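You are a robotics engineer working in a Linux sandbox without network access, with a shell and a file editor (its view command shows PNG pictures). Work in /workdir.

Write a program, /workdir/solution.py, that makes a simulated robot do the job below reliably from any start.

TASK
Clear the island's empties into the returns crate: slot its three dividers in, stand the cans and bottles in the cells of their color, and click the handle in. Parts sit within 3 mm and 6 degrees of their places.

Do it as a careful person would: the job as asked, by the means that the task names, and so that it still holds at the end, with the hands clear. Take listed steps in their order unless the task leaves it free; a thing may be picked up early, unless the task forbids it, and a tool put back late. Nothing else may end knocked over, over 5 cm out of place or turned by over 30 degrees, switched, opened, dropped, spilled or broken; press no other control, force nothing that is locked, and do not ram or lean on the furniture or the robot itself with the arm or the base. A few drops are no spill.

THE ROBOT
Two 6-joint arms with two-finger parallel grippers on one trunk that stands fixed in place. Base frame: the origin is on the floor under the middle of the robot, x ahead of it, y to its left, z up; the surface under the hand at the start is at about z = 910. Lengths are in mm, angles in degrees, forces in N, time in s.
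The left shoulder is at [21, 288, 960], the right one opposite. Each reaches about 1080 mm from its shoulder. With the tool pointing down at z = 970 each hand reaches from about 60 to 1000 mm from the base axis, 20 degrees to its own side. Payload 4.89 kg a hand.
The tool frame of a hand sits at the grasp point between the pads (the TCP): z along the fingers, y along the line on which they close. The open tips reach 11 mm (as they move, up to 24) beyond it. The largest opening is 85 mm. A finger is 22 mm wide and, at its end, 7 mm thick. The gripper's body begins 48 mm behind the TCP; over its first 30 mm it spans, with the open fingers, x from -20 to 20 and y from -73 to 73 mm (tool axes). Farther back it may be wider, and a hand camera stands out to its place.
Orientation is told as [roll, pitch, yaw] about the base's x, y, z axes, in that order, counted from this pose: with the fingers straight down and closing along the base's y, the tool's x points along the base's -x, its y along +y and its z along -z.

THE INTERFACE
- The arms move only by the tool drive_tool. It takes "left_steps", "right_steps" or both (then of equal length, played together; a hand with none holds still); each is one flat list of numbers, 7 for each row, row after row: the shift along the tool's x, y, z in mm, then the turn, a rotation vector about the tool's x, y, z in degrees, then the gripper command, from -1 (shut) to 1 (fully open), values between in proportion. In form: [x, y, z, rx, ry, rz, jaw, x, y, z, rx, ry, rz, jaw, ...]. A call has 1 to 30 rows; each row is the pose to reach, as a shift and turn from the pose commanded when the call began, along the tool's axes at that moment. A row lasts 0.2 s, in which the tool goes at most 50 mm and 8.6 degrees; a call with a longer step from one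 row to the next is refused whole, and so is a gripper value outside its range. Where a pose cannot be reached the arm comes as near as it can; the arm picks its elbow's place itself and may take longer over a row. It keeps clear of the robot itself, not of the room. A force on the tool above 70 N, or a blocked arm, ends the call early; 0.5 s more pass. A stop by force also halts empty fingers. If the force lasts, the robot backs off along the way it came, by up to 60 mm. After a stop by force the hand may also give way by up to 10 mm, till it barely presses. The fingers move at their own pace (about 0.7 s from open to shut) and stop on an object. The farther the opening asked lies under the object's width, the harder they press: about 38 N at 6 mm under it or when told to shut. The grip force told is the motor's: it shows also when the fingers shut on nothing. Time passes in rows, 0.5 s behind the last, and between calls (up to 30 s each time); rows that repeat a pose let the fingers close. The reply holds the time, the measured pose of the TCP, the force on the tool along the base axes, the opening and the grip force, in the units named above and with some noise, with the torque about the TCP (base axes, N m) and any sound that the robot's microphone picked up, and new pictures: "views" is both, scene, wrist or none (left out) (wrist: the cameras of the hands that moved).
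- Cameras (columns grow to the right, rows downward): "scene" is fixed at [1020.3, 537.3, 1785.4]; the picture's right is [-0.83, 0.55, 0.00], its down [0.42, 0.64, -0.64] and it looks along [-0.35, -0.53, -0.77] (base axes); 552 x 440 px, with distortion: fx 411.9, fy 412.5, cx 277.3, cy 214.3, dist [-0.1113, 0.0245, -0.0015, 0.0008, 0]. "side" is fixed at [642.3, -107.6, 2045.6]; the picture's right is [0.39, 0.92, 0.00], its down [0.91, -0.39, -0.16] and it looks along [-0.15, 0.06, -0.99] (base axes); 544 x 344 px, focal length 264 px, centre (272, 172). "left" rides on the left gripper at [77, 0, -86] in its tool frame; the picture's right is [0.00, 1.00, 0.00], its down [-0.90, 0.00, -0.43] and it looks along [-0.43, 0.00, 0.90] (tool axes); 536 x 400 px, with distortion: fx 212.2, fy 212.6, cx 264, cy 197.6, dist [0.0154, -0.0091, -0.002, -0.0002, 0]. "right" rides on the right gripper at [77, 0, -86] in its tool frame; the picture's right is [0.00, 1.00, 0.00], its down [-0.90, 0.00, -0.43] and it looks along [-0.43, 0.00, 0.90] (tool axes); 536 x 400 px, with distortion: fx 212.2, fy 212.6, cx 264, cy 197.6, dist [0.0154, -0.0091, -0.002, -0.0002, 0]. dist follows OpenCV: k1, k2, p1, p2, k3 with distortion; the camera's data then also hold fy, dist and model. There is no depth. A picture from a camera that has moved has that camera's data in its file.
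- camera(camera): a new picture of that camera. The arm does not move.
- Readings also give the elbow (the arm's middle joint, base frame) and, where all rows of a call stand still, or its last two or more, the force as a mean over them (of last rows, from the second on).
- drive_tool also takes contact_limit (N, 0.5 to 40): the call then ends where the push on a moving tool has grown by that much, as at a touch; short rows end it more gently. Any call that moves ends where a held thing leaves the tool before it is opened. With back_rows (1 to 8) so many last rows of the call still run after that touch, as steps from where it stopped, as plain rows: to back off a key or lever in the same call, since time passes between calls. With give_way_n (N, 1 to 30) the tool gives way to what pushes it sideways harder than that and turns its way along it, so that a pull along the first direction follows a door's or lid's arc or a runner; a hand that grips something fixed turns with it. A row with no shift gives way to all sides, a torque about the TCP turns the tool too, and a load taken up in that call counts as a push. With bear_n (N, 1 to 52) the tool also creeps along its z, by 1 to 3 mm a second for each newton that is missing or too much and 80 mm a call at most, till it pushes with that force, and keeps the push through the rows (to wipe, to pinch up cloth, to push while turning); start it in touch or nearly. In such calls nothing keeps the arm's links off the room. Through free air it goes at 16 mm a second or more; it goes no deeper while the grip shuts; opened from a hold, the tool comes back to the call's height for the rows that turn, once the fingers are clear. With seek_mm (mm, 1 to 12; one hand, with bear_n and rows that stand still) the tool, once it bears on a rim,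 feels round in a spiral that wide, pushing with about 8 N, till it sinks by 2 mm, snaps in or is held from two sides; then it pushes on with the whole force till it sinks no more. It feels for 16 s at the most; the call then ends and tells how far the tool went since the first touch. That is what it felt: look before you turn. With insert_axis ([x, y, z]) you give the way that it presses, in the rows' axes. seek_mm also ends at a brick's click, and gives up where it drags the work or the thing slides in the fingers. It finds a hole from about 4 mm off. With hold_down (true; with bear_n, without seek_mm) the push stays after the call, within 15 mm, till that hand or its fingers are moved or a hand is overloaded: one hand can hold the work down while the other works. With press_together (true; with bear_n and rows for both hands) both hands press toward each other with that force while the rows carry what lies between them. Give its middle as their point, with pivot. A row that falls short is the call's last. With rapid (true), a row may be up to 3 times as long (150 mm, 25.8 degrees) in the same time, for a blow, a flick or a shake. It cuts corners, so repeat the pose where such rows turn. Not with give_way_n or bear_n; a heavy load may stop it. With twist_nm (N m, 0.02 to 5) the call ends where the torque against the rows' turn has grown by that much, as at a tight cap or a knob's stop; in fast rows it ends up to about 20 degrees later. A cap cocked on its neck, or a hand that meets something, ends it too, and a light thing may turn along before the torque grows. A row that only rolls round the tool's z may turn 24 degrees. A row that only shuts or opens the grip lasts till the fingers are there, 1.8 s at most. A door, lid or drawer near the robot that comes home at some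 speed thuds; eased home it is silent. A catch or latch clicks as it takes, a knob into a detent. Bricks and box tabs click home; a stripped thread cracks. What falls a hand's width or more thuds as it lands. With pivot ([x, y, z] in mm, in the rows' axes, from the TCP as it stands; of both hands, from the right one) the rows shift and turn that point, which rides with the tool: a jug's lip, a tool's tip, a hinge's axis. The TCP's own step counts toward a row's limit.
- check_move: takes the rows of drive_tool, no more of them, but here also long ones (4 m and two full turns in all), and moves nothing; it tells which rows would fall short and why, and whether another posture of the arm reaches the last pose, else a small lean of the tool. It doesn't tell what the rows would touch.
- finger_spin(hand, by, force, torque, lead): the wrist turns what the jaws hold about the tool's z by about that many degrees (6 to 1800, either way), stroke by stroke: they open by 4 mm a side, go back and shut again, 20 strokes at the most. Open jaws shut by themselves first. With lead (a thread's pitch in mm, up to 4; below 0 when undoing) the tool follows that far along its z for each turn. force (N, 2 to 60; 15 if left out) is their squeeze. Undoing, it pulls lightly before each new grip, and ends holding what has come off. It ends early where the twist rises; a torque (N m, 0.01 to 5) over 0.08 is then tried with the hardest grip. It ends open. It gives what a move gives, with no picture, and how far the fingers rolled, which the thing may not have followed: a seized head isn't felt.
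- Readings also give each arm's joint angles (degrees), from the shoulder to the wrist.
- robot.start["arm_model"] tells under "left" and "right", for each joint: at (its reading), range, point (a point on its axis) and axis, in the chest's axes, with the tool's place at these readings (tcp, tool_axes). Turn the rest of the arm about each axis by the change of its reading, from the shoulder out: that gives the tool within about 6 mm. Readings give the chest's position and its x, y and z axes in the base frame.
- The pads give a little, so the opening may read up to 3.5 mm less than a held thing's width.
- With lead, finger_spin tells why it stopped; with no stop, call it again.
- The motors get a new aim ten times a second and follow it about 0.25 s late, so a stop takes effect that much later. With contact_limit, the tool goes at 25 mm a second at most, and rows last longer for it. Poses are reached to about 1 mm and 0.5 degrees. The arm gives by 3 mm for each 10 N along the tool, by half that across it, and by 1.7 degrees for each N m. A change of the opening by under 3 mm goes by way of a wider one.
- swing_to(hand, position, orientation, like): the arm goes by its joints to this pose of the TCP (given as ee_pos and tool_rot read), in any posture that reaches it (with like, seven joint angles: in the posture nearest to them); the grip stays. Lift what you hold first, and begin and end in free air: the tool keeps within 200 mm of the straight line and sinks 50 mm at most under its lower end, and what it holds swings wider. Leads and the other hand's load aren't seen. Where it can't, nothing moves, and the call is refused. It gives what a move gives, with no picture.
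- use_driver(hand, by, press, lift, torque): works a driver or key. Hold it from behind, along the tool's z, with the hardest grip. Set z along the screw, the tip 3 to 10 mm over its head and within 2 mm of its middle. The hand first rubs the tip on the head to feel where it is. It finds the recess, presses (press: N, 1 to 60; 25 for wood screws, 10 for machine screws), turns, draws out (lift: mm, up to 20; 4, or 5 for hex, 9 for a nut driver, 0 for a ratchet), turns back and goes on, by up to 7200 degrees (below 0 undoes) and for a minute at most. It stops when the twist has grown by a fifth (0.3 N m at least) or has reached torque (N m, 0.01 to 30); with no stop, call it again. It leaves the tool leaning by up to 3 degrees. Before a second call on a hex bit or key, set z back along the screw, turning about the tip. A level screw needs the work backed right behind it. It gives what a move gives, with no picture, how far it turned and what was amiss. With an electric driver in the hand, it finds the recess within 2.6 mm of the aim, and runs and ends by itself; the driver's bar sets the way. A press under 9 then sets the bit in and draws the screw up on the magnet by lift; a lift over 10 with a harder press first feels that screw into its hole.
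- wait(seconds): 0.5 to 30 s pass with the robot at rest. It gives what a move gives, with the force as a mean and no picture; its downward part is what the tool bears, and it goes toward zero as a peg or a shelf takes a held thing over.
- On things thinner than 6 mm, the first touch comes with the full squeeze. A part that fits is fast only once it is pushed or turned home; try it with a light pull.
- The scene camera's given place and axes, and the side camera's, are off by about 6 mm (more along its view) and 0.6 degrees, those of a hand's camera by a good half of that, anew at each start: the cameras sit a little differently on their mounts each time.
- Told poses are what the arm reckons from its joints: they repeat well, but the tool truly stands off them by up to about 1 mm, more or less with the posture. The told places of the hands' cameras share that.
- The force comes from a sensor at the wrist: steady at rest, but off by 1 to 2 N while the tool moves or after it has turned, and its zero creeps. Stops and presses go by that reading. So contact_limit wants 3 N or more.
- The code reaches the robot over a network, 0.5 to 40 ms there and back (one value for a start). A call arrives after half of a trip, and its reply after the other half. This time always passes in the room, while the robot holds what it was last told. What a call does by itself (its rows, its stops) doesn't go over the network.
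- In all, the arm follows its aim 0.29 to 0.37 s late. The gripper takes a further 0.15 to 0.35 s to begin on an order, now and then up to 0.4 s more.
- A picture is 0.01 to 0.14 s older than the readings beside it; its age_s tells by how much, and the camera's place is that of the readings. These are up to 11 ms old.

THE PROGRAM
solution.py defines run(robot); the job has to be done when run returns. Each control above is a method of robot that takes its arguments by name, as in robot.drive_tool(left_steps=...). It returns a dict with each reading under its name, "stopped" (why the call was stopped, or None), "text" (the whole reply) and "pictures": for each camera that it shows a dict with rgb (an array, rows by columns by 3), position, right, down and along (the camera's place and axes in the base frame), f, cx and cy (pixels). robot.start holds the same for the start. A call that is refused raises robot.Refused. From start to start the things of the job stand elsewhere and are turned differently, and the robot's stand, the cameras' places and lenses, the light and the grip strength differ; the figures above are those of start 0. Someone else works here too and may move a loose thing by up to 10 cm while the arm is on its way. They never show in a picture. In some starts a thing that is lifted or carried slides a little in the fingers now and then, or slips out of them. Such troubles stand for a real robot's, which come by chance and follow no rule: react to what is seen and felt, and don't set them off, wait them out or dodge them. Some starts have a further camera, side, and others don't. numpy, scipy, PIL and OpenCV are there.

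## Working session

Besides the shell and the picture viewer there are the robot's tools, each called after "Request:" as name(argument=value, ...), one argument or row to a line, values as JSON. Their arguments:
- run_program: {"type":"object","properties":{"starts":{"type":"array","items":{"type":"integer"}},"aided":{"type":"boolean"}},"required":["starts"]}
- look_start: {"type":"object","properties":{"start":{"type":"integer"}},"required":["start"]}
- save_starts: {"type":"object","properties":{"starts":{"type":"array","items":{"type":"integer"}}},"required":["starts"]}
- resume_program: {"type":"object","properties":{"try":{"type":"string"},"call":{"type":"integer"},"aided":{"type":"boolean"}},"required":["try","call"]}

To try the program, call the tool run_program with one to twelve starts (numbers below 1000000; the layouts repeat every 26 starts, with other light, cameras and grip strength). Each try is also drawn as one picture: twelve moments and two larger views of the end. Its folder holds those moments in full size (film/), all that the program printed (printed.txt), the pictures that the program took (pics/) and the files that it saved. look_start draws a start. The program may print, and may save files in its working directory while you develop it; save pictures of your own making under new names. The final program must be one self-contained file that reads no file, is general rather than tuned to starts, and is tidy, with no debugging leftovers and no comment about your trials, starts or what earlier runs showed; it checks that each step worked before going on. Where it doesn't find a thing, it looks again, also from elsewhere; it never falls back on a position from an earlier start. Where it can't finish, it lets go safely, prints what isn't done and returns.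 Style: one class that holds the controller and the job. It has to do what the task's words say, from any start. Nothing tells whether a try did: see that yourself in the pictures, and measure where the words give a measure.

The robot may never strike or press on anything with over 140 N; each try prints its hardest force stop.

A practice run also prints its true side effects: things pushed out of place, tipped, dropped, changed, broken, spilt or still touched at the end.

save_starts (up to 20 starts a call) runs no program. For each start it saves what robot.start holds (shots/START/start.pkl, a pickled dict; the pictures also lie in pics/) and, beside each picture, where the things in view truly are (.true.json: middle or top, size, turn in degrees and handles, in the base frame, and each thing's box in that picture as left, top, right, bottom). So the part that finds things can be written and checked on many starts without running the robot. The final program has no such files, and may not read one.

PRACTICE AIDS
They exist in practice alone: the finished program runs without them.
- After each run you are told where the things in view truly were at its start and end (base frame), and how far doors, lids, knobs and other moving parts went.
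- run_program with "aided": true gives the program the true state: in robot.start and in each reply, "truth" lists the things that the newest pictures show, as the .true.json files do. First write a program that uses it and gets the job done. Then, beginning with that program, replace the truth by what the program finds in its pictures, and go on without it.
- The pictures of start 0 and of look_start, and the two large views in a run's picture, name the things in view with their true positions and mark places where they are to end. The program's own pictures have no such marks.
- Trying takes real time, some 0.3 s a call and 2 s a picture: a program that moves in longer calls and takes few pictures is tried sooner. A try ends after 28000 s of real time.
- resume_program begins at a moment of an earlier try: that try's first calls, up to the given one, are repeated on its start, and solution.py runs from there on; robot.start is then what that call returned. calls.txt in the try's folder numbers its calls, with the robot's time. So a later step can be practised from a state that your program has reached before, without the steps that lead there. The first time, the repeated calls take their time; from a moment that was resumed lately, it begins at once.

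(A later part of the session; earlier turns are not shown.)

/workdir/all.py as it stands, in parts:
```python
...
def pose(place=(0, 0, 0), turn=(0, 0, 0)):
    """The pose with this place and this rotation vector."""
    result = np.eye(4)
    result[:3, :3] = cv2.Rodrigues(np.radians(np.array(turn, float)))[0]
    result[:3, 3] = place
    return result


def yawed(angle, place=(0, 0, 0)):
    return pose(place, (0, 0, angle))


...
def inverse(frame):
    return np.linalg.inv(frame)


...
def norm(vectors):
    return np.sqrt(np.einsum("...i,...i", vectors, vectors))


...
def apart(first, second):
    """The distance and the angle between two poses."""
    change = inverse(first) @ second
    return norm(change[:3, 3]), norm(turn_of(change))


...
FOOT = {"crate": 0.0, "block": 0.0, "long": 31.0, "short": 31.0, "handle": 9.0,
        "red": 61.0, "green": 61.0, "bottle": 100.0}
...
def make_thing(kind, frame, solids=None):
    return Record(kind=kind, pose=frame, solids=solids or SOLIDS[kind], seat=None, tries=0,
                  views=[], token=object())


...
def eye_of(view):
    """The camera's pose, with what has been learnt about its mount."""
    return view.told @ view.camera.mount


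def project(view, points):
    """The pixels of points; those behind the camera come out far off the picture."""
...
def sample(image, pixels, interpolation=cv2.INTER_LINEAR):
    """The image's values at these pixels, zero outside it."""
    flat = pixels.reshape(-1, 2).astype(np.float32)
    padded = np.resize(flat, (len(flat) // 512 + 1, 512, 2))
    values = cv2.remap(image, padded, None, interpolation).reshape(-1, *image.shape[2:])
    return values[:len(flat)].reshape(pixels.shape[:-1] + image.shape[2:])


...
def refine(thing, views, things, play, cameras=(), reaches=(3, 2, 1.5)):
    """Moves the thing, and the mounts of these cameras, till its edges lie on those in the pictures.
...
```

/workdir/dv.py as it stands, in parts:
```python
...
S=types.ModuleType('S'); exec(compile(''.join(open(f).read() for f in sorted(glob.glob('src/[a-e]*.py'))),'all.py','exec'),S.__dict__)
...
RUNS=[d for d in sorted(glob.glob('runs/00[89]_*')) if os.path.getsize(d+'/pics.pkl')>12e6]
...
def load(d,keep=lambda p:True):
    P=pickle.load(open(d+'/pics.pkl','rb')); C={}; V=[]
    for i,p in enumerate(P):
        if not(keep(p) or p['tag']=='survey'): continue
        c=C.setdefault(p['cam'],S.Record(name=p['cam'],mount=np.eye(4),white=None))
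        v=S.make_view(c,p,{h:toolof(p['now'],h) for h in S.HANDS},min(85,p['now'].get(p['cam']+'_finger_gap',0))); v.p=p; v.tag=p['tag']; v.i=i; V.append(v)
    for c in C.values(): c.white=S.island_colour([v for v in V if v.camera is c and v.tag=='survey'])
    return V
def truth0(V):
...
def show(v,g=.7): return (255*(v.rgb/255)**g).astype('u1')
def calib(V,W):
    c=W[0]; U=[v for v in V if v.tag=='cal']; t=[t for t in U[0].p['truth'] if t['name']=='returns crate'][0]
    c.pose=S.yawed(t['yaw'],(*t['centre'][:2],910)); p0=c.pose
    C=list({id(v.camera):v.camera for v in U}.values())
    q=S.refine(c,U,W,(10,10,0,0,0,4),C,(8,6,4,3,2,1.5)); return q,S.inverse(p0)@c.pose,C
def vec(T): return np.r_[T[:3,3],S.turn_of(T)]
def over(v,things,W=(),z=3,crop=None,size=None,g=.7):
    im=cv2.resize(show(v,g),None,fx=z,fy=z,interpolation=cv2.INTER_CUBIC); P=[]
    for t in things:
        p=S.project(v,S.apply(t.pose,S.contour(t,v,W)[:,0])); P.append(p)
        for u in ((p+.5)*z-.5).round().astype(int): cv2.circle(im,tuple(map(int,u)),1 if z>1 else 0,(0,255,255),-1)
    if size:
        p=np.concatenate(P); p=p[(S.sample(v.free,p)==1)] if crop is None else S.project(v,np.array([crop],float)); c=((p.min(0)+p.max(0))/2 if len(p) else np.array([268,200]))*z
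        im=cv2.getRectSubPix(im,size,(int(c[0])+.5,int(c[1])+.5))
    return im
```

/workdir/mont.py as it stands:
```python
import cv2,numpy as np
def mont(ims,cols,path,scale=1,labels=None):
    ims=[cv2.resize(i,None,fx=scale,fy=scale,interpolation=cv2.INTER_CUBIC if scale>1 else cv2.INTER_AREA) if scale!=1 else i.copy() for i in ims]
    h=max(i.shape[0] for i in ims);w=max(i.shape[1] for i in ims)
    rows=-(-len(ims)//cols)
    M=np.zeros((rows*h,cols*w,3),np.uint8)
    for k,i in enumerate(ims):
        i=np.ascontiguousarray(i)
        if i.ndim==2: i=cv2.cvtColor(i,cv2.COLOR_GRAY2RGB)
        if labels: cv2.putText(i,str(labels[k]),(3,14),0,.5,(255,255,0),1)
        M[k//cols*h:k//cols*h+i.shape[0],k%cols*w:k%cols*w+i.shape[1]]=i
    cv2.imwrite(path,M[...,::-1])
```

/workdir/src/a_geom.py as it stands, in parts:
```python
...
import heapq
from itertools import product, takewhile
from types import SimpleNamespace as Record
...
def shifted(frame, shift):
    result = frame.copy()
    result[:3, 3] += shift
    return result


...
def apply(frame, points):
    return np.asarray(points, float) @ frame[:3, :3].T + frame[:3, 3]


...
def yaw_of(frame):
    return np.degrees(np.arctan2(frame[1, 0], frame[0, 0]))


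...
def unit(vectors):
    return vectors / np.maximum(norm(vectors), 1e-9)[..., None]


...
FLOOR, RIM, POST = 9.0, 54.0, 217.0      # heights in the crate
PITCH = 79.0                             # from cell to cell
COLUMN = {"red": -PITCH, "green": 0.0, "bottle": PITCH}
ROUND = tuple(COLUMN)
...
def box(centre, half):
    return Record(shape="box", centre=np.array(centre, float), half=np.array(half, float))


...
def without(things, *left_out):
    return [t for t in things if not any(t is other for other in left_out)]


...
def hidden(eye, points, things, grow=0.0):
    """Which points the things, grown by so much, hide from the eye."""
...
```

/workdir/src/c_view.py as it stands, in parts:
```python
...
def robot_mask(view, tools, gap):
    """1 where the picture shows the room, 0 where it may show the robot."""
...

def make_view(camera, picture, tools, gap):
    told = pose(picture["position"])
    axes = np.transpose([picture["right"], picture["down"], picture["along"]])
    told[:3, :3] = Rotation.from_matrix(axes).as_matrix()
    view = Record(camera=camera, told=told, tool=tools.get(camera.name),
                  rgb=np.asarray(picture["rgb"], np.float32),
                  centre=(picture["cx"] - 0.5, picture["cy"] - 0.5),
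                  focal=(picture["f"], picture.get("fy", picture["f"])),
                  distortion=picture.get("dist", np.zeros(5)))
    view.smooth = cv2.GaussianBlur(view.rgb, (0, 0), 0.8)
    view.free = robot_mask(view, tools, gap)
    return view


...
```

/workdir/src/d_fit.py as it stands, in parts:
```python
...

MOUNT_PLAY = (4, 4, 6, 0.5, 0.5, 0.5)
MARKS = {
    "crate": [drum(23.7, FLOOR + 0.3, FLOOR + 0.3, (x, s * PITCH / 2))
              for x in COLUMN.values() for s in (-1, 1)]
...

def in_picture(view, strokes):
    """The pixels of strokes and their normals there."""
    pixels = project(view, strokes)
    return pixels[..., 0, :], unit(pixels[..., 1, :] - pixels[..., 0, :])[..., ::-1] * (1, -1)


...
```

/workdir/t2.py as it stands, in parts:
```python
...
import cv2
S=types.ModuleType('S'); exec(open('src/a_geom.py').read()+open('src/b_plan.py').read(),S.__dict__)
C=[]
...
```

```bash
cd /workdir && cat > m7.py <<'E'
from dv import *
for d in [RUNS[i] for i in (0,1,3,6,8,12,16)]:
    V=load(d,lambda p:p['tag']=='cal'); W=truth0(V); c=W[0]; t=[t for t in V[12].p['truth'] if t['name']=='returns crate'][0]; p0=S.yawed(t['yaw'],(*t['centre'][:2],910))
    for h in S.HANDS:
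      for g,sv in ((1,0),(2.2,0),(1,1)):
        U=[v for v in V[4:] if v.camera.name==h and (sv or v.tag=='cal')]; c.pose=p0; U[0].camera.mount=np.eye(4)
        for v in U: v.smooth=cv2.GaussianBlur(255*(v.rgb/255)**g,(0,0),.8)
        q=S.refine(c,U,W,(10,10,0,0,0,4),[U[0].camera],(8,6,4,3,2,1.5)); M,e=c.debug
        print(d[9:].ljust(8),h[0],g,'%.2f'%q,vec(S.inverse(p0)@c.pose)[[0,1,5]],vec(U[0].camera.mount),np.array([np.median(abs(x)) for x in np.split(e,np.cumsum([len(m.points) for m in M])[:-1])]))
E
python m7.py
```

```text
start0   l 1 0.61 [ 0.04 -0.57  0.01] [-0.45  1.51  5.44  0.35 -0.2  -0.09] [0.23 0.21 0.23]
start0   l 2.2 0.48 [ 0.05 -0.64  0.03] [-0.49  1.34  5.63  0.33 -0.19 -0.1 ] [0.3  0.27 0.26]
start0   l 1 0.60 [ 0.02 -0.59 -0.1 ] [-0.4   1.49  5.32  0.33 -0.24  0.01] [0.34 0.32 0.26 0.25 0.21 0.23]
start0   r 1 0.67 [-0.34  0.13 -0.07] [-1.69 -0.87 -5.58 -0.   -0.07  0.26] [0.29 0.25 0.28]
start0   r 2.2 0.62 [-0.33  0.09 -0.04] [-1.83 -1.05 -5.45 -0.02 -0.04  0.25] [0.32 0.27 0.34]
start0   r 1 0.64 [-0.36  0.13 -0.14] [-1.67 -0.85 -5.63 -0.   -0.1   0.33] [0.31 0.38 0.26 0.29 0.25 0.29]
start14  l 1 0.64 [-0.95  0.48  0.03] [-1.02 -2.37 -6.36  0.42 -0.27 -0.33] [0.22 0.24 0.26]
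start14  l 2.2 0.55 [-0.92  0.43  0.04] [-1.22 -2.75 -6.24  0.37 -0.23 -0.34] [0.32 0.33 0.33]
start14  l 1 0.62 [-0.94  0.49  0.  ] [-1.65 -3.36 -6.65  0.22 -0.17 -0.25] [0.38 0.39 0.33 0.21 0.27 0.27]
start14  r 1 0.68 [ 0.22  2.07 -0.41] [-2.14  1.34 -3.92  0.05 -0.36  0.63] [0.27 0.26 0.31]
start14  r 2.2 0.64 [ 0.29  2.06 -0.36] [-2.39  1.21 -3.65  0.04 -0.3   0.58] [0.33 0.29 0.31]
start14  r 1 0.63 [0.3  2.12 0.03] [-2.9   1.03 -4.07 -0.02 -0.1   0.29] [0.51 0.51 0.35 0.27 0.29 0.31]
start22  l 1 0.62 [0.14 0.17 0.42] [-3.29  1.02  6.13 -0.15  0.37 -0.36] [0.16 0.22 0.3 ]
start22  l 2.2 0.48 [0.14 0.17 0.24] [-3.14  0.99  6.53 -0.12  0.3  -0.22] [0.22 0.28 0.34]
start22  l 1 0.61 [ 0.18  0.17 -0.14] [-1.82  1.2   5.98 -0.11 -0.06  0.03] [0.44 0.32 0.29 0.2  0.29 0.3 ]
start22  r 1 0.62 [-1.19  1.09  0.51] [ 4.56  2.31 -5.06  0.25  0.27 -0.55] [0.22 0.35 0.25]
start22  r 2.2 0.56 [-1.16  1.2   0.47] [ 4.7   2.1  -4.88  0.23  0.24 -0.55] [0.27 0.47 0.3 ]
start22  r 1 0.59 [-1.13  1.01 -0.16] [ 6.08  2.18 -5.06  0.23 -0.21 -0.04] [0.47 0.55 0.32 0.25 0.4  0.24]
start8   l 1 0.62 [ 0.1  -0.17  0.33] [ 1.36 -0.35  5.19  0.21 -0.33 -0.31] [0.22 0.26 0.27]
start8   l 2.2 0.48 [ 0.13 -0.24  0.41] [ 1.03 -0.55  5.28  0.18 -0.23 -0.37] [0.26 0.33 0.31]
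start8   l 1 0.60 [ 0.02 -0.2   0.08] [ 1.49 -0.96  4.98  0.07 -0.42 -0.09] [0.28 0.36 0.33 0.24 0.28 0.27]
start8   r 1 0.64 [ 1.66  0.52 -0.07] [-0.83 -1.27 -4.67 -0.06  0.44  0.14] [0.2  0.29 0.3 ]
start8   r 2.2 0.57 [ 1.69  0.48 -0.05] [-0.89 -1.43 -4.48 -0.08  0.47  0.1 ] [0.23 0.36 0.32]
start8   r 1 0.60 [ 1.67  0.52 -0.01] [-1.17 -1.19 -4.71 -0.05  0.52  0.11] [0.45 0.47 0.37 0.2  0.31 0.3 ]
start10  l 1 0.66 [-0.34 -0.31  0.42] [-2.48  1.14 -4.63  0.03  0.25 -0.19] [0.26 0.19 0.16]
start10  l 2.2 0.56 [-0.31 -0.36  0.43] [-2.82  1.03 -4.33  0.03  0.31 -0.19] [0.35 0.25 0.25]
start10  l 1 0.65 [-0.4  -0.29  0.24] [-1.95  1.22 -4.79  0.04  0.1  -0.04] [0.29 0.29 0.21 0.26 0.2  0.19]
start10  r 1 0.66 [-0.33 -1.61  0.04] [ 4.94  1.44 -6.13 -0.   -0.07  0.08] [0.26 0.22 0.32]
start10  r 2.2 0.61 [-0.3  -1.65  0.06] [ 4.82  1.26 -5.93 -0.02 -0.05  0.06] [0.31 0.29 0.37]
start10  r 1 0.62 [-0.21 -1.67  0.37] [ 4.4   1.84 -6.    0.09  0.11 -0.17] [0.41 0.37 0.35 0.25 0.27 0.36]
start20  l 1 0.61 [ 0.47 -1.02  0.18] [-2.16  1.71 -7.61 -0.22 -0.   -0.44] [0.21 0.25 0.26]
start20  l 2.2 0.48 [ 0.51 -1.08  0.25] [-2.48  1.6  -7.4  -0.22  0.07 -0.49] [0.23 0.3  0.34]
start20  l 1 0.61 [ 0.39 -1.04 -0.19] [-1.66  1.97 -7.65 -0.17 -0.2  -0.12] [0.29 0.29 0.29 0.2  0.27 0.26]
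start20  r 1 0.63 [ 1.65 -0.73 -0.13] [ 0.64 -1.06  7.07  0.15  0.03  0.04] [0.3  0.25 0.26]
start20  r 2.2 0.56 [ 1.66 -0.76  0.33] [ 0.36 -1.39  7.37  0.12  0.21 -0.32] [0.36 0.31 0.29]
start20  r 1 0.60 [ 1.69 -0.73 -0.08] [ 1.06 -0.63  7.2   0.24 -0.04 -0.03] [0.38 0.43 0.37 0.3  0.25 0.3 ]
start48  l 1 0.59 [-1.5  -0.17 -0.48] [-0.46 -0.49 -4.84  0.28 -0.29  0.55] [0.27 0.23 0.36]
start48  l 2.2 0.48 [-1.43 -0.1  -0.55] [-0.35 -0.45 -4.76  0.3  -0.33  0.58] [0.32 0.34 0.41]
start48  l 1 0.57 [-1.42 -0.12 -0.03] [-0.76 -0.57 -5.    0.25 -0.12  0.16] [0.53 0.38 0.31 0.26 0.24 0.39]
start48  r 1 0.65 [-0.38 -0.64  0.21] [ 0.74  0.98 -7.7  -0.23  0.19 -0.68] [0.22 0.39 0.28]
start48  r 2.2 0.60 [-0.36 -0.5   0.4 ] [ 0.44  0.98 -7.55 -0.22  0.32 -0.86] [0.3  0.48 0.31]
start48  r 1 0.62 [-0.38 -0.72 -0.17] [ 1.5   0.78 -7.75 -0.26 -0.07 -0.36] [0.49 0.38 0.28 0.22 0.36 0.26]
```

```bash
cd /workdir && python - <<'E'
s=open('dv.py').read()
a=s.index('def calib'); b=s.index('def vec')
s=s[:a]+'''def calib(V,W):
    c=W[0]; p00=c.pose; U=[v for v in V if v.tag=='cal']; t=[t for t in U[0].p['truth'] if t['name']=='returns crate'][0]
    p0=S.yawed(t['yaw'],(*t['centre'][:2],910)); same=S.apart(p0,p00)[0]<2
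    for h in S.HANDS:
        c.pose=p0; U=[v for v in V[4:] if v.camera.name==h and (v.tag=='cal' or same and v.tag=='survey')]
        S.refine(c,U,W,(10,10,0,0,0,4),[U[0].camera],(8,6,4,3,2,1.5)); U[0].camera.off=c.pose[:3,3]-p0[:3,3]
    c.pose=p0
def world(v,W):
    "the job's world at this picture, and the current thing"
    R=[S.make_thing(k,p) if k in S.SOLIDS else None for k,p,s in v.p['world']]
    for t,(k,p,s) in zip(R,v.p['world']):
        if t: t.seat=s
    return [t for t in R if t and t.kind!='island']+[t for t in W if t.kind in('apple','bag')],R[v.p['cur']]
'''+s[b:]
open('dv.py','w').write(s)
s=open('src/d_fit.py').read().replace('FLOOR + 0.3','FLOOR').replace('6.3, 10','6.5, 10')
open('src/d_fit.py','w').write(s)
E
cat > m5.py <<'E'
from dv import *
I=[];L=[]; kinds=sys.argv[1].split(','); tags=sys.argv[2].split(',')
for r in eval(sys.argv[3]):
    V=load(RUNS[r],lambda p:p['tag'] in['cal']+tags); W0=truth0(V); calib(V,W0)
    for v in V:
        if v.tag in tags:
            W,t=world(v,W0)
            if t.kind in kinds:
                p0=t.pose; q=S.refine(t,[v],W,(3,3,0,0,0,2*(t.kind not in S.ROUND))); L.append('%s %s %.2f %s'%(t.kind,v.tag,q,vec(S.inverse(p0)@t.pose)[[0,1,5]].round(1)))
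                I.append(over(v,[t],W,3 if v.tag!='inspect' else 4,crop=t.pose[:3,3]+(0,0,S.FOOT[t.kind]*.45),size=(400,500)))
mont(I[:12],4,'v/a.png',1,L)
E
python m5.py red,green,bottle inspect,near [0]
```

```text
(no output)
```

View /workdir/v/a.png

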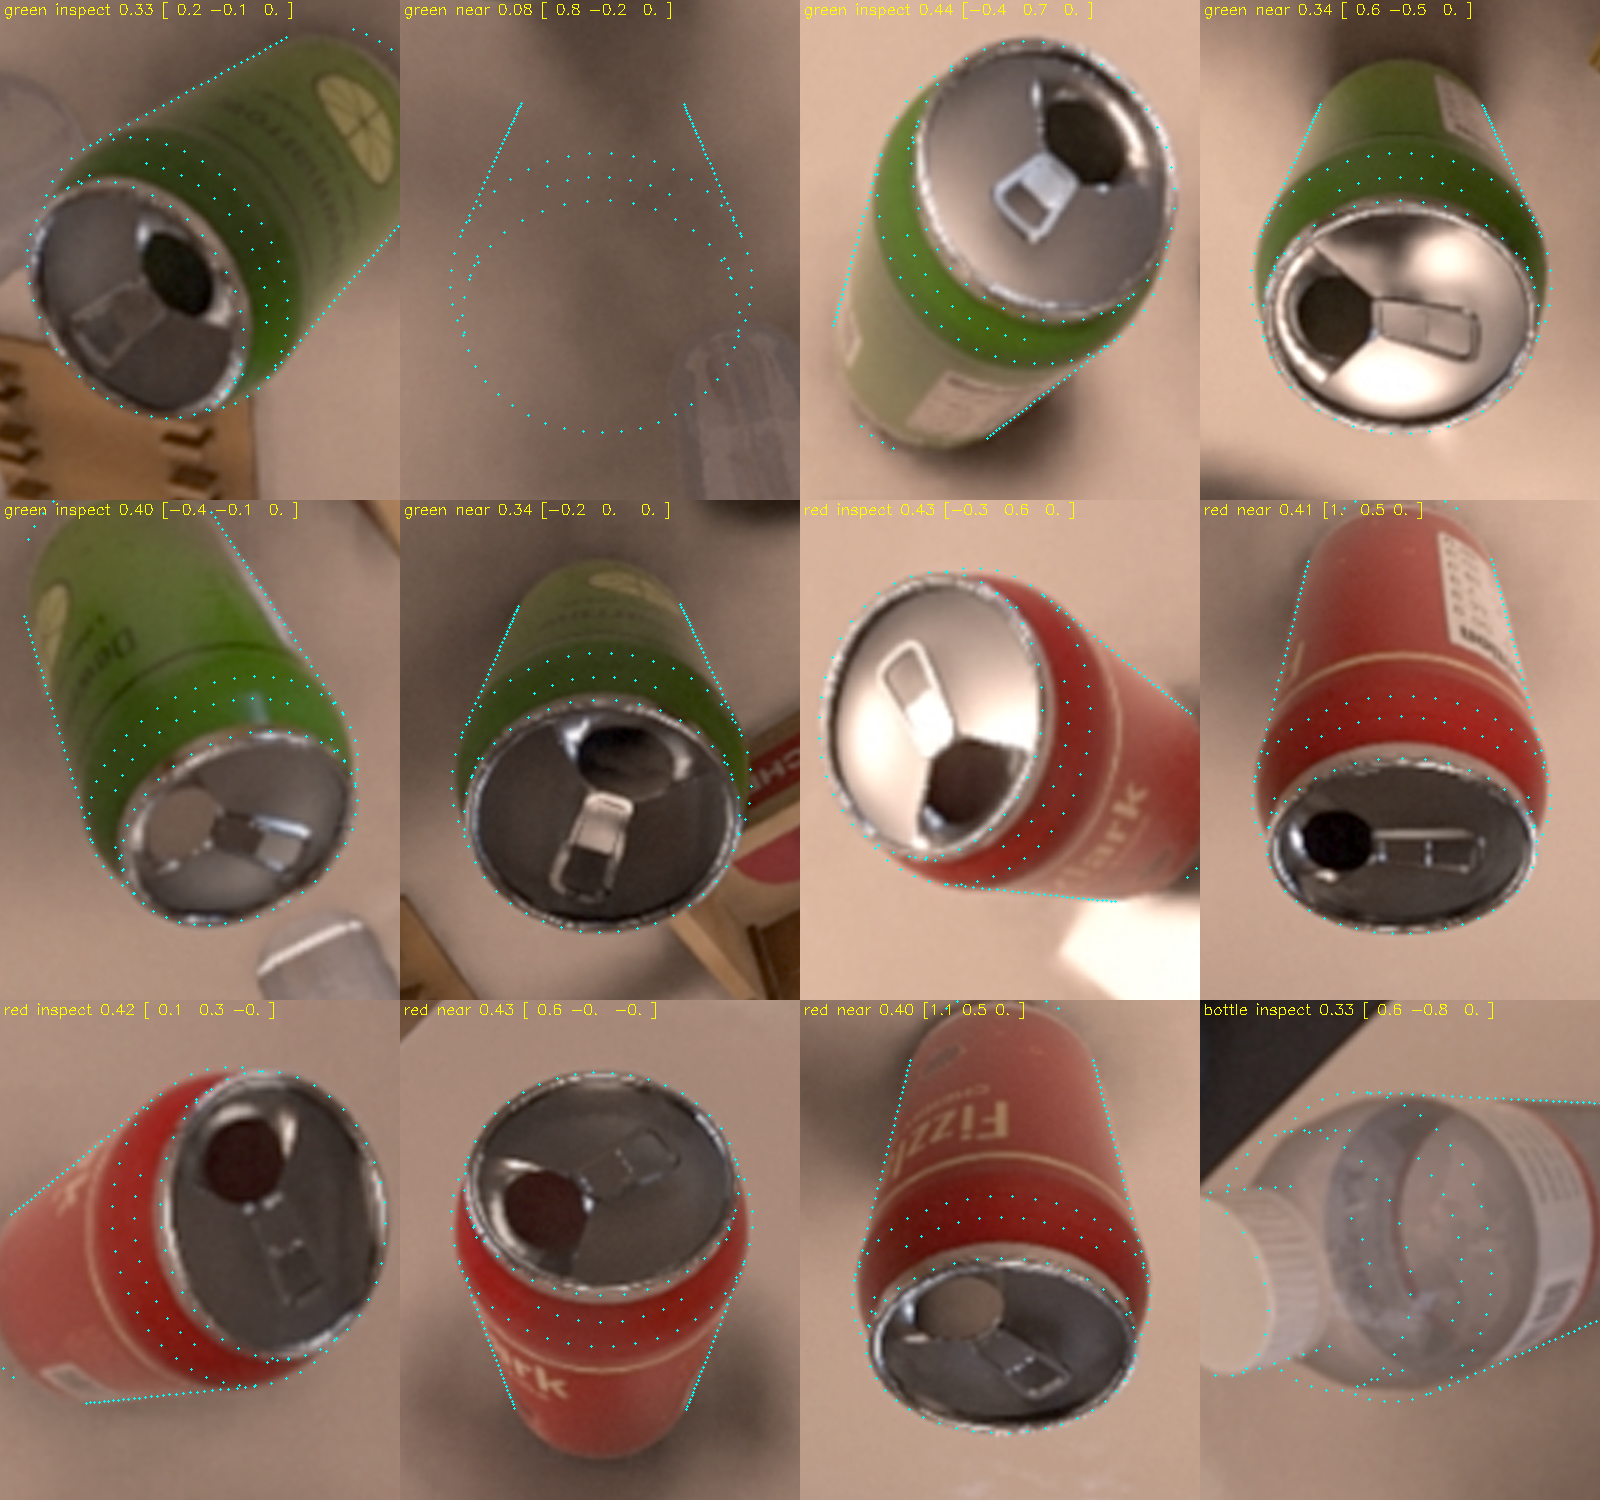

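```bash
cd /workdir && cat > m7.py <<'E'
from dv import *
A={}; B=[]
rr=np.arange(5,42,.5); zz=np.arange(215,-5,-.5); R,Z=np.meshgrid(rr,zz)
for r in range(0,19,2):
    V=load(RUNS[r],lambda p:p['tag'] in['cal','inspect','near']); W0=truth0(V); calib(V,W0)
    for v in V:
        if v.tag not in('inspect','near'): continue
        W,t=world(v,W0)
        if t.kind not in S.ROUND: continue
        C=[x for x in v.p['truth'] if S.norm(x['centre']-t.pose[:3,3])<2]
        if not C: continue
        c=t.pose[:3,3]+v.camera.off; c[2]=910; e=S.eye_of(v)[:3,3]-c; a0=np.arctan2(e[1],e[0])
        g=np.sqrt(sum((cv2.Sobel(v.smooth,-1,*d)**2).sum(2) for d in((0,1),(1,0))))/8; g=g/(g+8)
        def at(a): return S.sample(g,S.project(v,c+np.stack([R*np.cos(a),R*np.sin(a),Z],-1)))
        k=t.kind=='bottle'; da=np.arccos(np.minimum(R/np.hypot(*e[:2]),1))
        A.setdefault((k,0),[]).append((at(a0+da)+at(a0-da))/2)
        A.setdefault((k,1),[]).append(np.mean([at(a0+a) for a in np.linspace(-1.1,1.1,5)],0))
        A.setdefault((k,2),[]).append(np.mean([at(a0+np.pi+a) for a in np.linspace(-1.4,1.4,7)],0))
        if k and v.tag=='near' and len(B)<8: B.append(cv2.resize(show(v)[10:230,180:350],None,fx=2,fy=2,interpolation=cv2.INTER_CUBIC))
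I=[]
for k in sorted(A):
    m=np.mean(A[k],0); im=cv2.resize((255*(m/m.max())**1.5).astype('u1'),None,fx=2,fy=2); im=cv2.cvtColor(im,cv2.COLOR_GRAY2RGB)
    for z in range(0,215,20): cv2.putText(im,'-%d'%z,(0,int((215-z)*4)+4),0,.4,(255,255,0))
    for x in(10,20,30,40): im[::8,int((x-5)*4)]=(255,0,0)
    I.append(im)
    if k[1]==0: print(k,[(int(zz[i]),float(rr[m[i].argmax()])) for i in range(0,440,10) if k[0] or zz[i]<130])
    else:
        mx=(m==cv2.dilate(m,np.ones((9,9))))&(m>.6*m.max()); print(k,sorted([(round(float(m[i,j]),2),float(rr[j]),float(zz[i])) for i,j in zip(*np.nonzero(mx))])[::-1][:7])
cv2.imwrite('v/a.png',np.hstack(I+[np.vstack([np.hstack(B[:4]),np.hstack(B[4:8])])[:,:1020]])[...,::-1])
E
python m7.py
```

```text
(False, 0) [(125, 27.5), (120, 28.0), (115, 32.0), (110, 32.5), (105, 33.0), (100, 33.0), (95, 33.0), (90, 32.5), (85, 32.0), (80, 32.5), (75, 32.0), (70, 31.5), (65, 32.5), (60, 32.5), (55, 32.5), (50, 32.5), (45, 32.5), (40, 32.5), (35, 33.0), (30, 33.0), (25, 33.0), (20, 33.0), (15, 33.0), (10, 32.5), (5, 32.5), (0, 32.0)]
(False, 1) [(0.73, 27.0, 117.0), (0.72, 27.5, 123.5), (0.64, 33.0, 98.5), (0.61, 6.0, 119.5), (0.55, 33.0, 16.5), (0.54, 6.0, 92.0), (0.53, 5.0, 147.0)]
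(False, 2) [(0.78, 27.0, 121.0), (0.58, 6.0, 120.0), (0.56, 35.5, 97.0), (0.54, 37.0, 88.0), (0.54, 5.0, 83.5), (0.51, 6.5, 112.0), (0.5, 37.0, 51.0)]
(True, 0) [(215, 14.5), (210, 14.0), (205, 15.0), (200, 15.0), (195, 15.5), (190, 15.5), (185, 15.5), (180, 15.0), (175, 15.0), (170, 28.0), (165, 29.5), (160, 30.5), (155, 31.0), (150, 31.0), (145, 31.5), (140, 31.5), (135, 31.5), (130, 31.0), (125, 30.5), (120, 29.5), (115, 30.5), (110, 30.5), (105, 31.0), (100, 30.5), (95, 30.5), (90, 32.0), (85, 32.0), (80, 32.0), (75, 32.0), (70, 32.0), (65, 32.0), (60, 32.0), (55, 32.0), (50, 32.0), (45, 32.0), (40, 32.0), (35, 32.0), (30, 32.0), (25, 32.0), (20, 32.0), (15, 32.0), (10, 32.0), (5, 31.5), (0, 31.5)]
(True, 1) [(0.61, 31.5, 139.5), (0.61, 15.5, 189.0), (0.6, 15.0, 203.5), (0.58, 16.0, 193.5), (0.57, 31.5, 111.5), (0.51, 32.0, 11.0), (0.48, 27.0, 95.0)]
(True, 2) [(0.65, 15.0, 204.0), (0.54, 34.5, 131.5), (0.54, 28.0, 164.5), (0.52, 31.0, 152.5), (0.51, 32.5, 146.0), (0.5, 30.5, 104.5), (0.44, 6.5, 44.0)]
```

View /workdir/v/a.png

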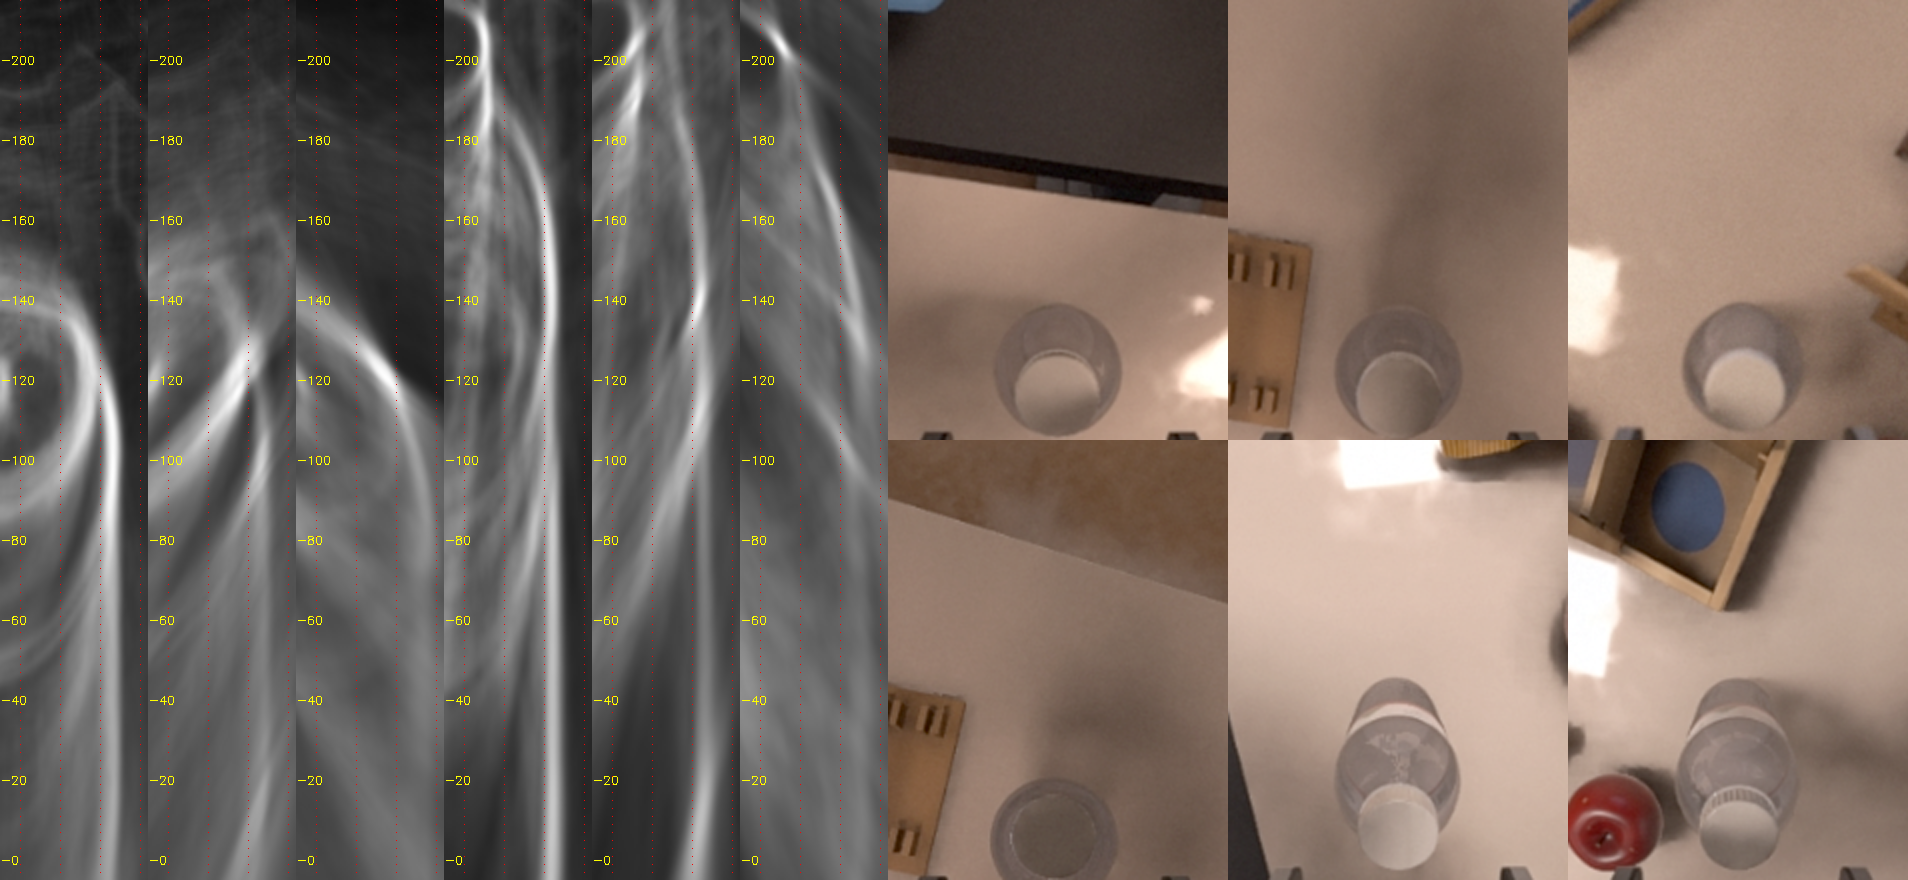

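```bash
cd /workdir && python - <<'E'
s=open('src/d_fit.py').read()
a=s.index('MOUNT_PLAY ='); b=s.index('def in_picture')
s=s[:a]+'''def lathe(*rings):
    """Points on rings, each given by radius and height."""
    return np.array([(r * np.cos(a), r * np.sin(a), z) for r, z in rings
                     for a in np.radians(np.arange(0, 360, 10))])


MOUNT_PLAY = (4, 4, 6, 0.5, 0.5, 0.5)
CAN = [lathe((33, -48), (33, 42), (31, 51), (27.3, 60)), lathe((27.3, 60))]
ROUNDS = {  # convex parts that show by their outline
    "crate": [lathe((23.7, FLOOR)) + (x, s * PITCH / 2, 0) for x in COLUMN.values() for s in (-1, 1)],
    "bottle": [lathe((32, -89), (32, -10), (31.5, 40), (30.5, 53), (27.5, 64)),
               lathe((15.3, 92), (15, 104)), lathe((15, 104))],
    "red": CAN, "green": CAN,
}
NOTCHES = {
    "crate": [box((s * 120, 0, POST - 10), (4, 6.5, 10)) for s in (-1, 1)],
    "long": [box((s * PITCH / 2, 0, 15.5), (3, 2.5, 15.5)) for s in (-1, 1)],
    "short": [box((0, 0, -15.5), (3, 2.5, 15.5))],
}
CORNERS = np.array(list(product((-1, 1), repeat=3)))
BOX_EDGES = np.array([(a, b) for a, b in combinations(CORNERS, 2) if norm(a - b) == 2])


def outline(points, eye):
    """The outline of a convex cloud of points as the eye sees it, in straight pieces."""
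    sights = unit(points - eye)
    flat = sights @ np.linalg.svd(sights, full_matrices=False)[2][1:].T
    rim = points[cv2.convexHull(np.float32(1000 * flat), returnPoints=False).ravel()]
    return np.stack([rim, np.roll(rim, 1, 0)], 1)


def contour(thing, view, things):
    """Short strokes along the thing's edges that the view can show, as pairs of points in its frame."""
    eye = eye_of(view)[:3, 3]
    own_eye = apply(inverse(thing.pose), eye)
    boxes = [] if thing.kind in ROUND else thing.solids + NOTCHES.get(thing.kind, [])
    edges = np.concatenate([solid.centre + solid.half * BOX_EDGES for solid in boxes]
                           + [outline(points, own_eye) for points in ROUNDS.get(thing.kind, [])])
    lengths = view.focal[0] * norm(unit(edges[:, 0] - own_eye) - unit(edges[:, 1] - own_eye))
    strokes = np.array([a + np.outer((k + 0.5, k + 0.6), b - a) / count
                        for (a, b), count in zip(edges, (lengths / 4 + 0.8).astype(int))
                        for k in range(count)])
    points = apply(thing.pose, strokes[:, 0])
    covered = hidden(eye, points, without(things, thing), 2.5)
    return strokes[~covered & ~hidden(eye, points, [thing] if boxes else [])]


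'''+s[b:]
s+='''

def edge_scores(thing, views, things, frames):
    """For each pose of the thing, how well the pictures' edges run along its own; 0 by chance."""
    total, count = 0.0, 20.0
    for view in views:
        strokes = contour(thing, view, things)
        strokes = strokes[::len(strokes) // 150 + 1]
        turns = frames[:, None, :3, :3].transpose(0, 1, 3, 2)
        pixels, normals = in_picture(view, strokes @ turns + frames[:, None, None, :3, 3])
        grain, x, y = sample(view.grain, pixels), normals[..., 0], normals[..., 1]
        total += (grain[..., 0] * (x * x - y * y) + grain[..., 1] * 2 * x * y).sum(1)
        count += (3 * sample(view.free, pixels).sum(1) + len(strokes)) / 4
    return total / count


def search(thing, views, things, play):
    """Moves the thing to the best fit within its play along and about its axes; gives the score."""
    steps = (2, 2, 2, 4, 2, 1.5)
    grid = product(*(step * np.arange(-(p // step), p // step + 1) for p, step in zip(play, steps)))
    frames = thing.pose @ np.array([pose(row[:3], row[3:]) for row in grid])
    thing.pose = frames[edge_scores(thing, views, things, frames).argmax()]
    refine(thing, views, things, np.minimum(play, 3))
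    return edge_scores(thing, views, things, thing.pose[None])[0]
'''
open('src/d_fit.py','w').write(s)
s=open('src/a_geom.py').read().replace('import product, takewhile','import combinations, product, takewhile')
open('src/a_geom.py','w').write(s)
s=open('src/c_view.py').read()
s=s.replace('''    view.free = robot_mask(view, tools, gap)
''','''    view.free = robot_mask(view, tools, gap)
    view.grain = grain_of(view.smooth) * view.free[..., None]
''').replace('def make_view','''def grain_of(image):
    """The direction of the edge at each pixel, as a vector at twice its angle; short if it is faint."""
    x, y = (cv2.Sobel(image, -1, k, 1 - k) / 8 for k in (1, 0))
    xx, yy, xy = (x * x).sum(2), (y * y).sum(2), (x * y).sum(2)
    return np.dstack([xx - yy, 2 * xy]) / (xx + yy + 2 + 3 * np.median(xx + yy))[..., None]


def make_view''')
open('src/c_view.py','w').write(s)
E
cat > m8.py <<'E'
from dv import *
import collections
R=collections.defaultdict(list); rng=np.random.default_rng(0)
for d in RUNS:
    V=load(d,lambda p:p['tag'] in['cal','inspect','near']); W0=truth0(V); calib(V,W0); last={}
    for v in V:
        if v.tag not in('inspect','near'): continue
        W,t=world(v,W0); k=t.kind
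        if k=='crate': continue
        C=[x for x in v.p['truth'] if S.norm(x['centre']-t.pose[:3,3])<4]
        if C: t.pose=S.yawed(C[0]['yaw'],C[0]['centre'])
        p0=S.shifted(t.pose,v.camera.off); rnd=k in S.ROUND
        if rnd: p0=S.yawed(S.yaw_of(v.tool),p0[:3,3])
        for U in [[v]]+([[last[v.p['cur']],v]] if v.tag=='near' and last.get(v.p['cur']) and last[v.p['cur']].camera is v.camera else []):
            t.pose=p0@S.yawed(0 if rnd else rng.uniform(-3,3),(*rng.uniform(-6,6,2),0))
            q=S.search(t,U,W,(30,30,0,0,0,0) if rnd else (12,10,0,0,0,5))
            e=vec(S.inverse(p0)@t.pose)[[0,1,5]]
            R['can' if k in('red','green') else k,v.tag,len(U),bool(C)].append(np.r_[q,e])
            if C and (abs(e).max()>2): print(d,v.i,k,v.tag,len(U),q,e)
        if v.tag=='inspect': last[v.p['cur']]=v
for k in sorted(R):
    r=np.array(R[k]); print(k,len(r),'q',np.percentile(r[:,0],[0,50,100]),'mean',r[:,1:].mean(0),'std',r[:,1:].std(0),'max',abs(r[:,1:]).max(0))
E
time python m8.py
```

```text
runs/008_start0 21 long near 1 0.6432271896322065 [ 8.05  0.64 -0.2 ]
runs/008_start0 48 green inspect 1 0.6292362989593954 [-2.05  0.15  0.  ]
runs/008_start0 54 red near 1 0.6844123911510118 [-2.02  0.1  -0.  ]
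runs/008_start14 21 long near 1 0.5883863879200504 [-8.54  0.23  0.12]
runs/008_start14 26 short near 1 0.6700638845522522 [5.87 0.24 0.1 ]
runs/008_start19 34 long near 1 0.6538554379834849 [-6.7  -0.28  0.27]
runs/008_start22 21 long near 1 0.6233309059676799 [ 2.66  0.23 -0.24]
runs/008_start42 21 long near 1 0.642796430260583 [11.68  0.45  0.09]
runs/008_start42 43 green inspect 1 0.6180093663737595 [-3.6   1.62  0.  ]
runs/008_start42 54 red near 1 0.621388646161579 [-2.53  0.7   0.  ]
runs/008_start42 72 handle near 1 0.589688327027974 [-3.31  0.69 -0.69]
runs/008_start8 21 long near 1 0.5804517499221695 [-12.27  -0.63  -0.21]
runs/008_start8 21 long near 2 0.5896913318284904 [-6.83 -0.57 -0.22]
runs/008_start8 26 short near 1 0.6230093074055618 [ 3.74 -0.01 -0.19]
runs/008_start8 31 short near 1 0.6208916652966164 [ 9.93 -0.1  -0.15]
runs/008_start8 54 red near 1 0.6500460184881383 [-2.28 -0.9   0.  ]
runs/008_start8 72 handle near 1 0.5527583564367167 [1.04 9.05 0.24]
runs/008_start9 21 long near 1 0.6016164536132121 [-12.93   0.37  -0.5 ]
runs/009_start10 21 long near 1 0.6196709758223209 [10.93 -0.1   0.42]
runs/009_start10 82 handle near 2 0.6008038121989929 [-2.08  0.04  0.35]
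runs/009_start13 21 long near 1 0.6577508864149725 [17.65  0.15 -0.21]
runs/009_start13 26 short near 1 0.6078425920351207 [-10.55   0.77   0.03]
runs/009_start15 21 long near 1 0.6117170691785458 [-15.3    0.42   0.24]
runs/009_start15 38 green inspect 1 0.6393869595891454 [ 2.04 -0.46 -0.  ]
runs/009_start15 39 green near 1 0.5339451804215406 [-2.42  0.88  0.  ]
runs/009_start15 39 green near 2 0.6385592515115542 [-1.21  2.18  0.  ]
runs/009_start15 72 handle near 1 0.5167485487527624 [ 2.82 -0.33  0.21]
runs/009_start2 21 long near 1 0.6561905565844238 [7.81 0.77 0.13]
runs/009_start2 38 green inspect 1 0.6159841257541551 [-0.94  2.04  0.  ]
runs/009_start2 49 red near 1 0.6829926326892188 [-2.08  0.68  0.  ]
runs/009_start2 49 red near 2 0.693429367852298 [-2.34  0.6   0.  ]
runs/009_start20 21 long near 1 0.6555490800994996 [ 7.73 -0.16  0.47]
runs/009_start20 31 short near 1 0.661156928758434 [2.13 0.99 0.45]
runs/009_start24 21 long near 1 0.6089331271148499 [-8.55 -0.44 -0.27]
runs/009_start34 20 long inspect 1 0.4804416419092361 [-5.56 -0.08 -0.2 ]
runs/009_start34 21 long near 1 0.6983111761808717 [ 8.45 -0.36 -0.26]
runs/009_start34 31 short near 1 0.6742566073407023 [-4.35 -0.42 -0.17]
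runs/009_start34 77 handle near 1 0.5943037958178577 [-2.17 -0.62  0.3 ]
runs/009_start34 81 handle near 1 0.6193795043923637 [-4.31  0.34 -0.16]
runs/009_start35 21 long near 1 0.6232836821386386 [ 8.28  0.39 -0.32]
runs/009_start35 54 red near 1 0.7010897085231359 [-2.19  0.31  0.  ]
runs/009_start35 72 handle near 1 0.5831696990934562 [2.28 0.56 0.22]
runs/009_start48 21 long near 1 0.6402729749160359 [-2.02 -0.34 -0.27]
runs/009_start48 49 red near 1 0.6832514007495687 [-2.32 -0.11  0.  ]
runs/009_start49 21 long near 1 0.5700654396610603 [ 8.22 -0.63  0.26]
runs/009_start49 38 green inspect 1 0.6649071371031486 [-2.34  2.61 -0.  ]
runs/009_start49 49 red near 1 0.6891540650875844 [-3.16 -0.88  0.  ]
runs/009_start49 49 red near 2 0.7453821057402802 [-2.91 -0.87  0.  ]
runs/009_start49 75 handle inspect 1 0.6538021910353428 [-0.11  2.24 -0.09]
runs/009_start68 21 long near 1 0.7124836518787308 [-7.31  0.56  0.21]
runs/009_start68 32 short near 1 0.7110317170591298 [-16.58   0.47   0.04]
runs/009_start68 88 handle inspect 1 0.6404869836829052 [-4.52  0.88  0.27]
runs/009_start68 98 handle near 2 0.5381255370203967 [ 2.04  0.29 -0.42]
('bottle', 'inspect', 1, True) 28 q [0.45 0.59 0.73] mean [-0.34  0.    0.  ] std [0.65 0.45 0.  ] max [1.64 0.89 0.  ]
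('bottle', 'near', 1, True) 28 q [0.45 0.64 0.83] mean [-0.05 -0.11 -0.  ] std [0.39 0.6  0.  ] max [0.92 1.26 0.  ]
('bottle', 'near', 2, True) 28 q [0.44 0.68 0.8 ] mean [-0.06 -0.12 -0.  ] std [0.42 0.52 0.  ] max [1.13 1.08 0.  ]
('can', 'inspect', 1, True) 59 q [0.55 0.7  0.76] mean [-0.51  0.14 -0.  ] std [0.97 0.84 0.  ] max [3.6  2.61 0.  ]
('can', 'near', 1, False) 2 q [0.05 0.09 0.14] mean [-21.    9.4   0. ] std [ 7.82 11.3   0.  ] max [28.82 20.7   0.  ]
('can', 'near', 1, True) 63 q [0.52 0.65 0.79] mean [-0.77  0.17  0.  ] std [0.99 0.63 0.  ] max [3.16 1.66 0.  ]
('can', 'near', 2, False) 2 q [0.33 0.38 0.43] mean [ 0.33 -1.1   0.  ] std [0.11 0.66 0.  ] max [0.43 1.76 0.  ]
('can', 'near', 2, True) 60 q [0.5  0.72 0.8 ] mean [-0.4   0.11  0.  ] std [0.94 0.64 0.  ] max [2.91 2.18 0.  ]
('handle', 'inspect', 1, True) 19 q [0.59 0.64 0.68] mean [-0.12  0.33  0.1 ] std [1.25 0.82 0.34] max [4.52 2.24 0.82]
('handle', 'near', 1, True) 21 q [0.4  0.61 0.69] mean [-0.07  0.78  0.06] std [1.69 1.92 0.41] max [4.31 9.05 1.07]
('handle', 'near', 2, True) 20 q [0.54 0.67 0.74] mean [0.19 0.25 0.08] std [1.   0.49 0.33] max [2.08 1.03 0.65]
('long', 'inspect', 1, True) 19 q [0.44 0.57 0.67] mean [-0.13  0.12 -0.02] std [1.37 0.41 0.31] max [5.56 0.72 0.56]
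('long', 'near', 1, True) 19 q [0.57 0.64 0.71] mean [ 1.01  0.08 -0.  ] std [9.6  0.43 0.28] max [17.65  0.77  0.5 ]
('long', 'near', 2, True) 19 q [0.59 0.65 0.71] mean [-0.16  0.09 -0.01] std [1.64 0.4  0.28] max [6.83 0.74 0.54]
('short', 'inspect', 1, False) 1 q [0.42 0.42 0.42] mean [ 4.28 10.44  0.76] std [0. 0. 0.] max [ 4.28 10.44  0.76]
('short', 'inspect', 1, True) 38 q [0.54 0.71 0.77] mean [-0.16  0.21 -0.05] std [0.51 0.61 0.35] max [1.33 1.69 1.08]
('short', 'near', 1, True) 39 q [0.61 0.69 0.79] mean [-0.27 -0.   -0.03] std [3.81 0.54 0.3 ] max [16.58  1.33  0.74]
('short', 'near', 2, True) 39 q [0.59 0.77 0.82] mean [-0.13  0.03 -0.04] std [0.5 0.5 0.3] max [1.13 1.27 0.86]
real	0m54.285s
user	0m52.558s
sys	0m2.023s
```

```bash
cd /workdir && cat > m5.py <<'E'
from dv import *
I=[];L=[]
for a in sys.argv[2:]:
    r,ii=a.split(':'); ii=eval(ii+',')
    V=load('runs/00'+r.replace('_','_start'),lambda p:p['tag'] not in['xx']); W0=truth0(V); calib(V,W0)
    for v in V:
        if v.i in ii:
            W,t=world(v,W0); t.pose=S.shifted(t.pose,v.camera.off); L.append(f'{r} {v.i} {v.tag}')
            I.append(over(v,[t],W,2)[:560,130:930] if sys.argv[1]=='1' else cv2.resize(show(v),None,fx=2,fy=2,interpolation=cv2.INTER_CUBIC)[:560,130:930])
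mont(I,2,'v/a.png',1,L)
E
python m5.py 0 8_8:20,21 9_34:20 9_68:88,32 8_42:43
```

```text
(no output)
```

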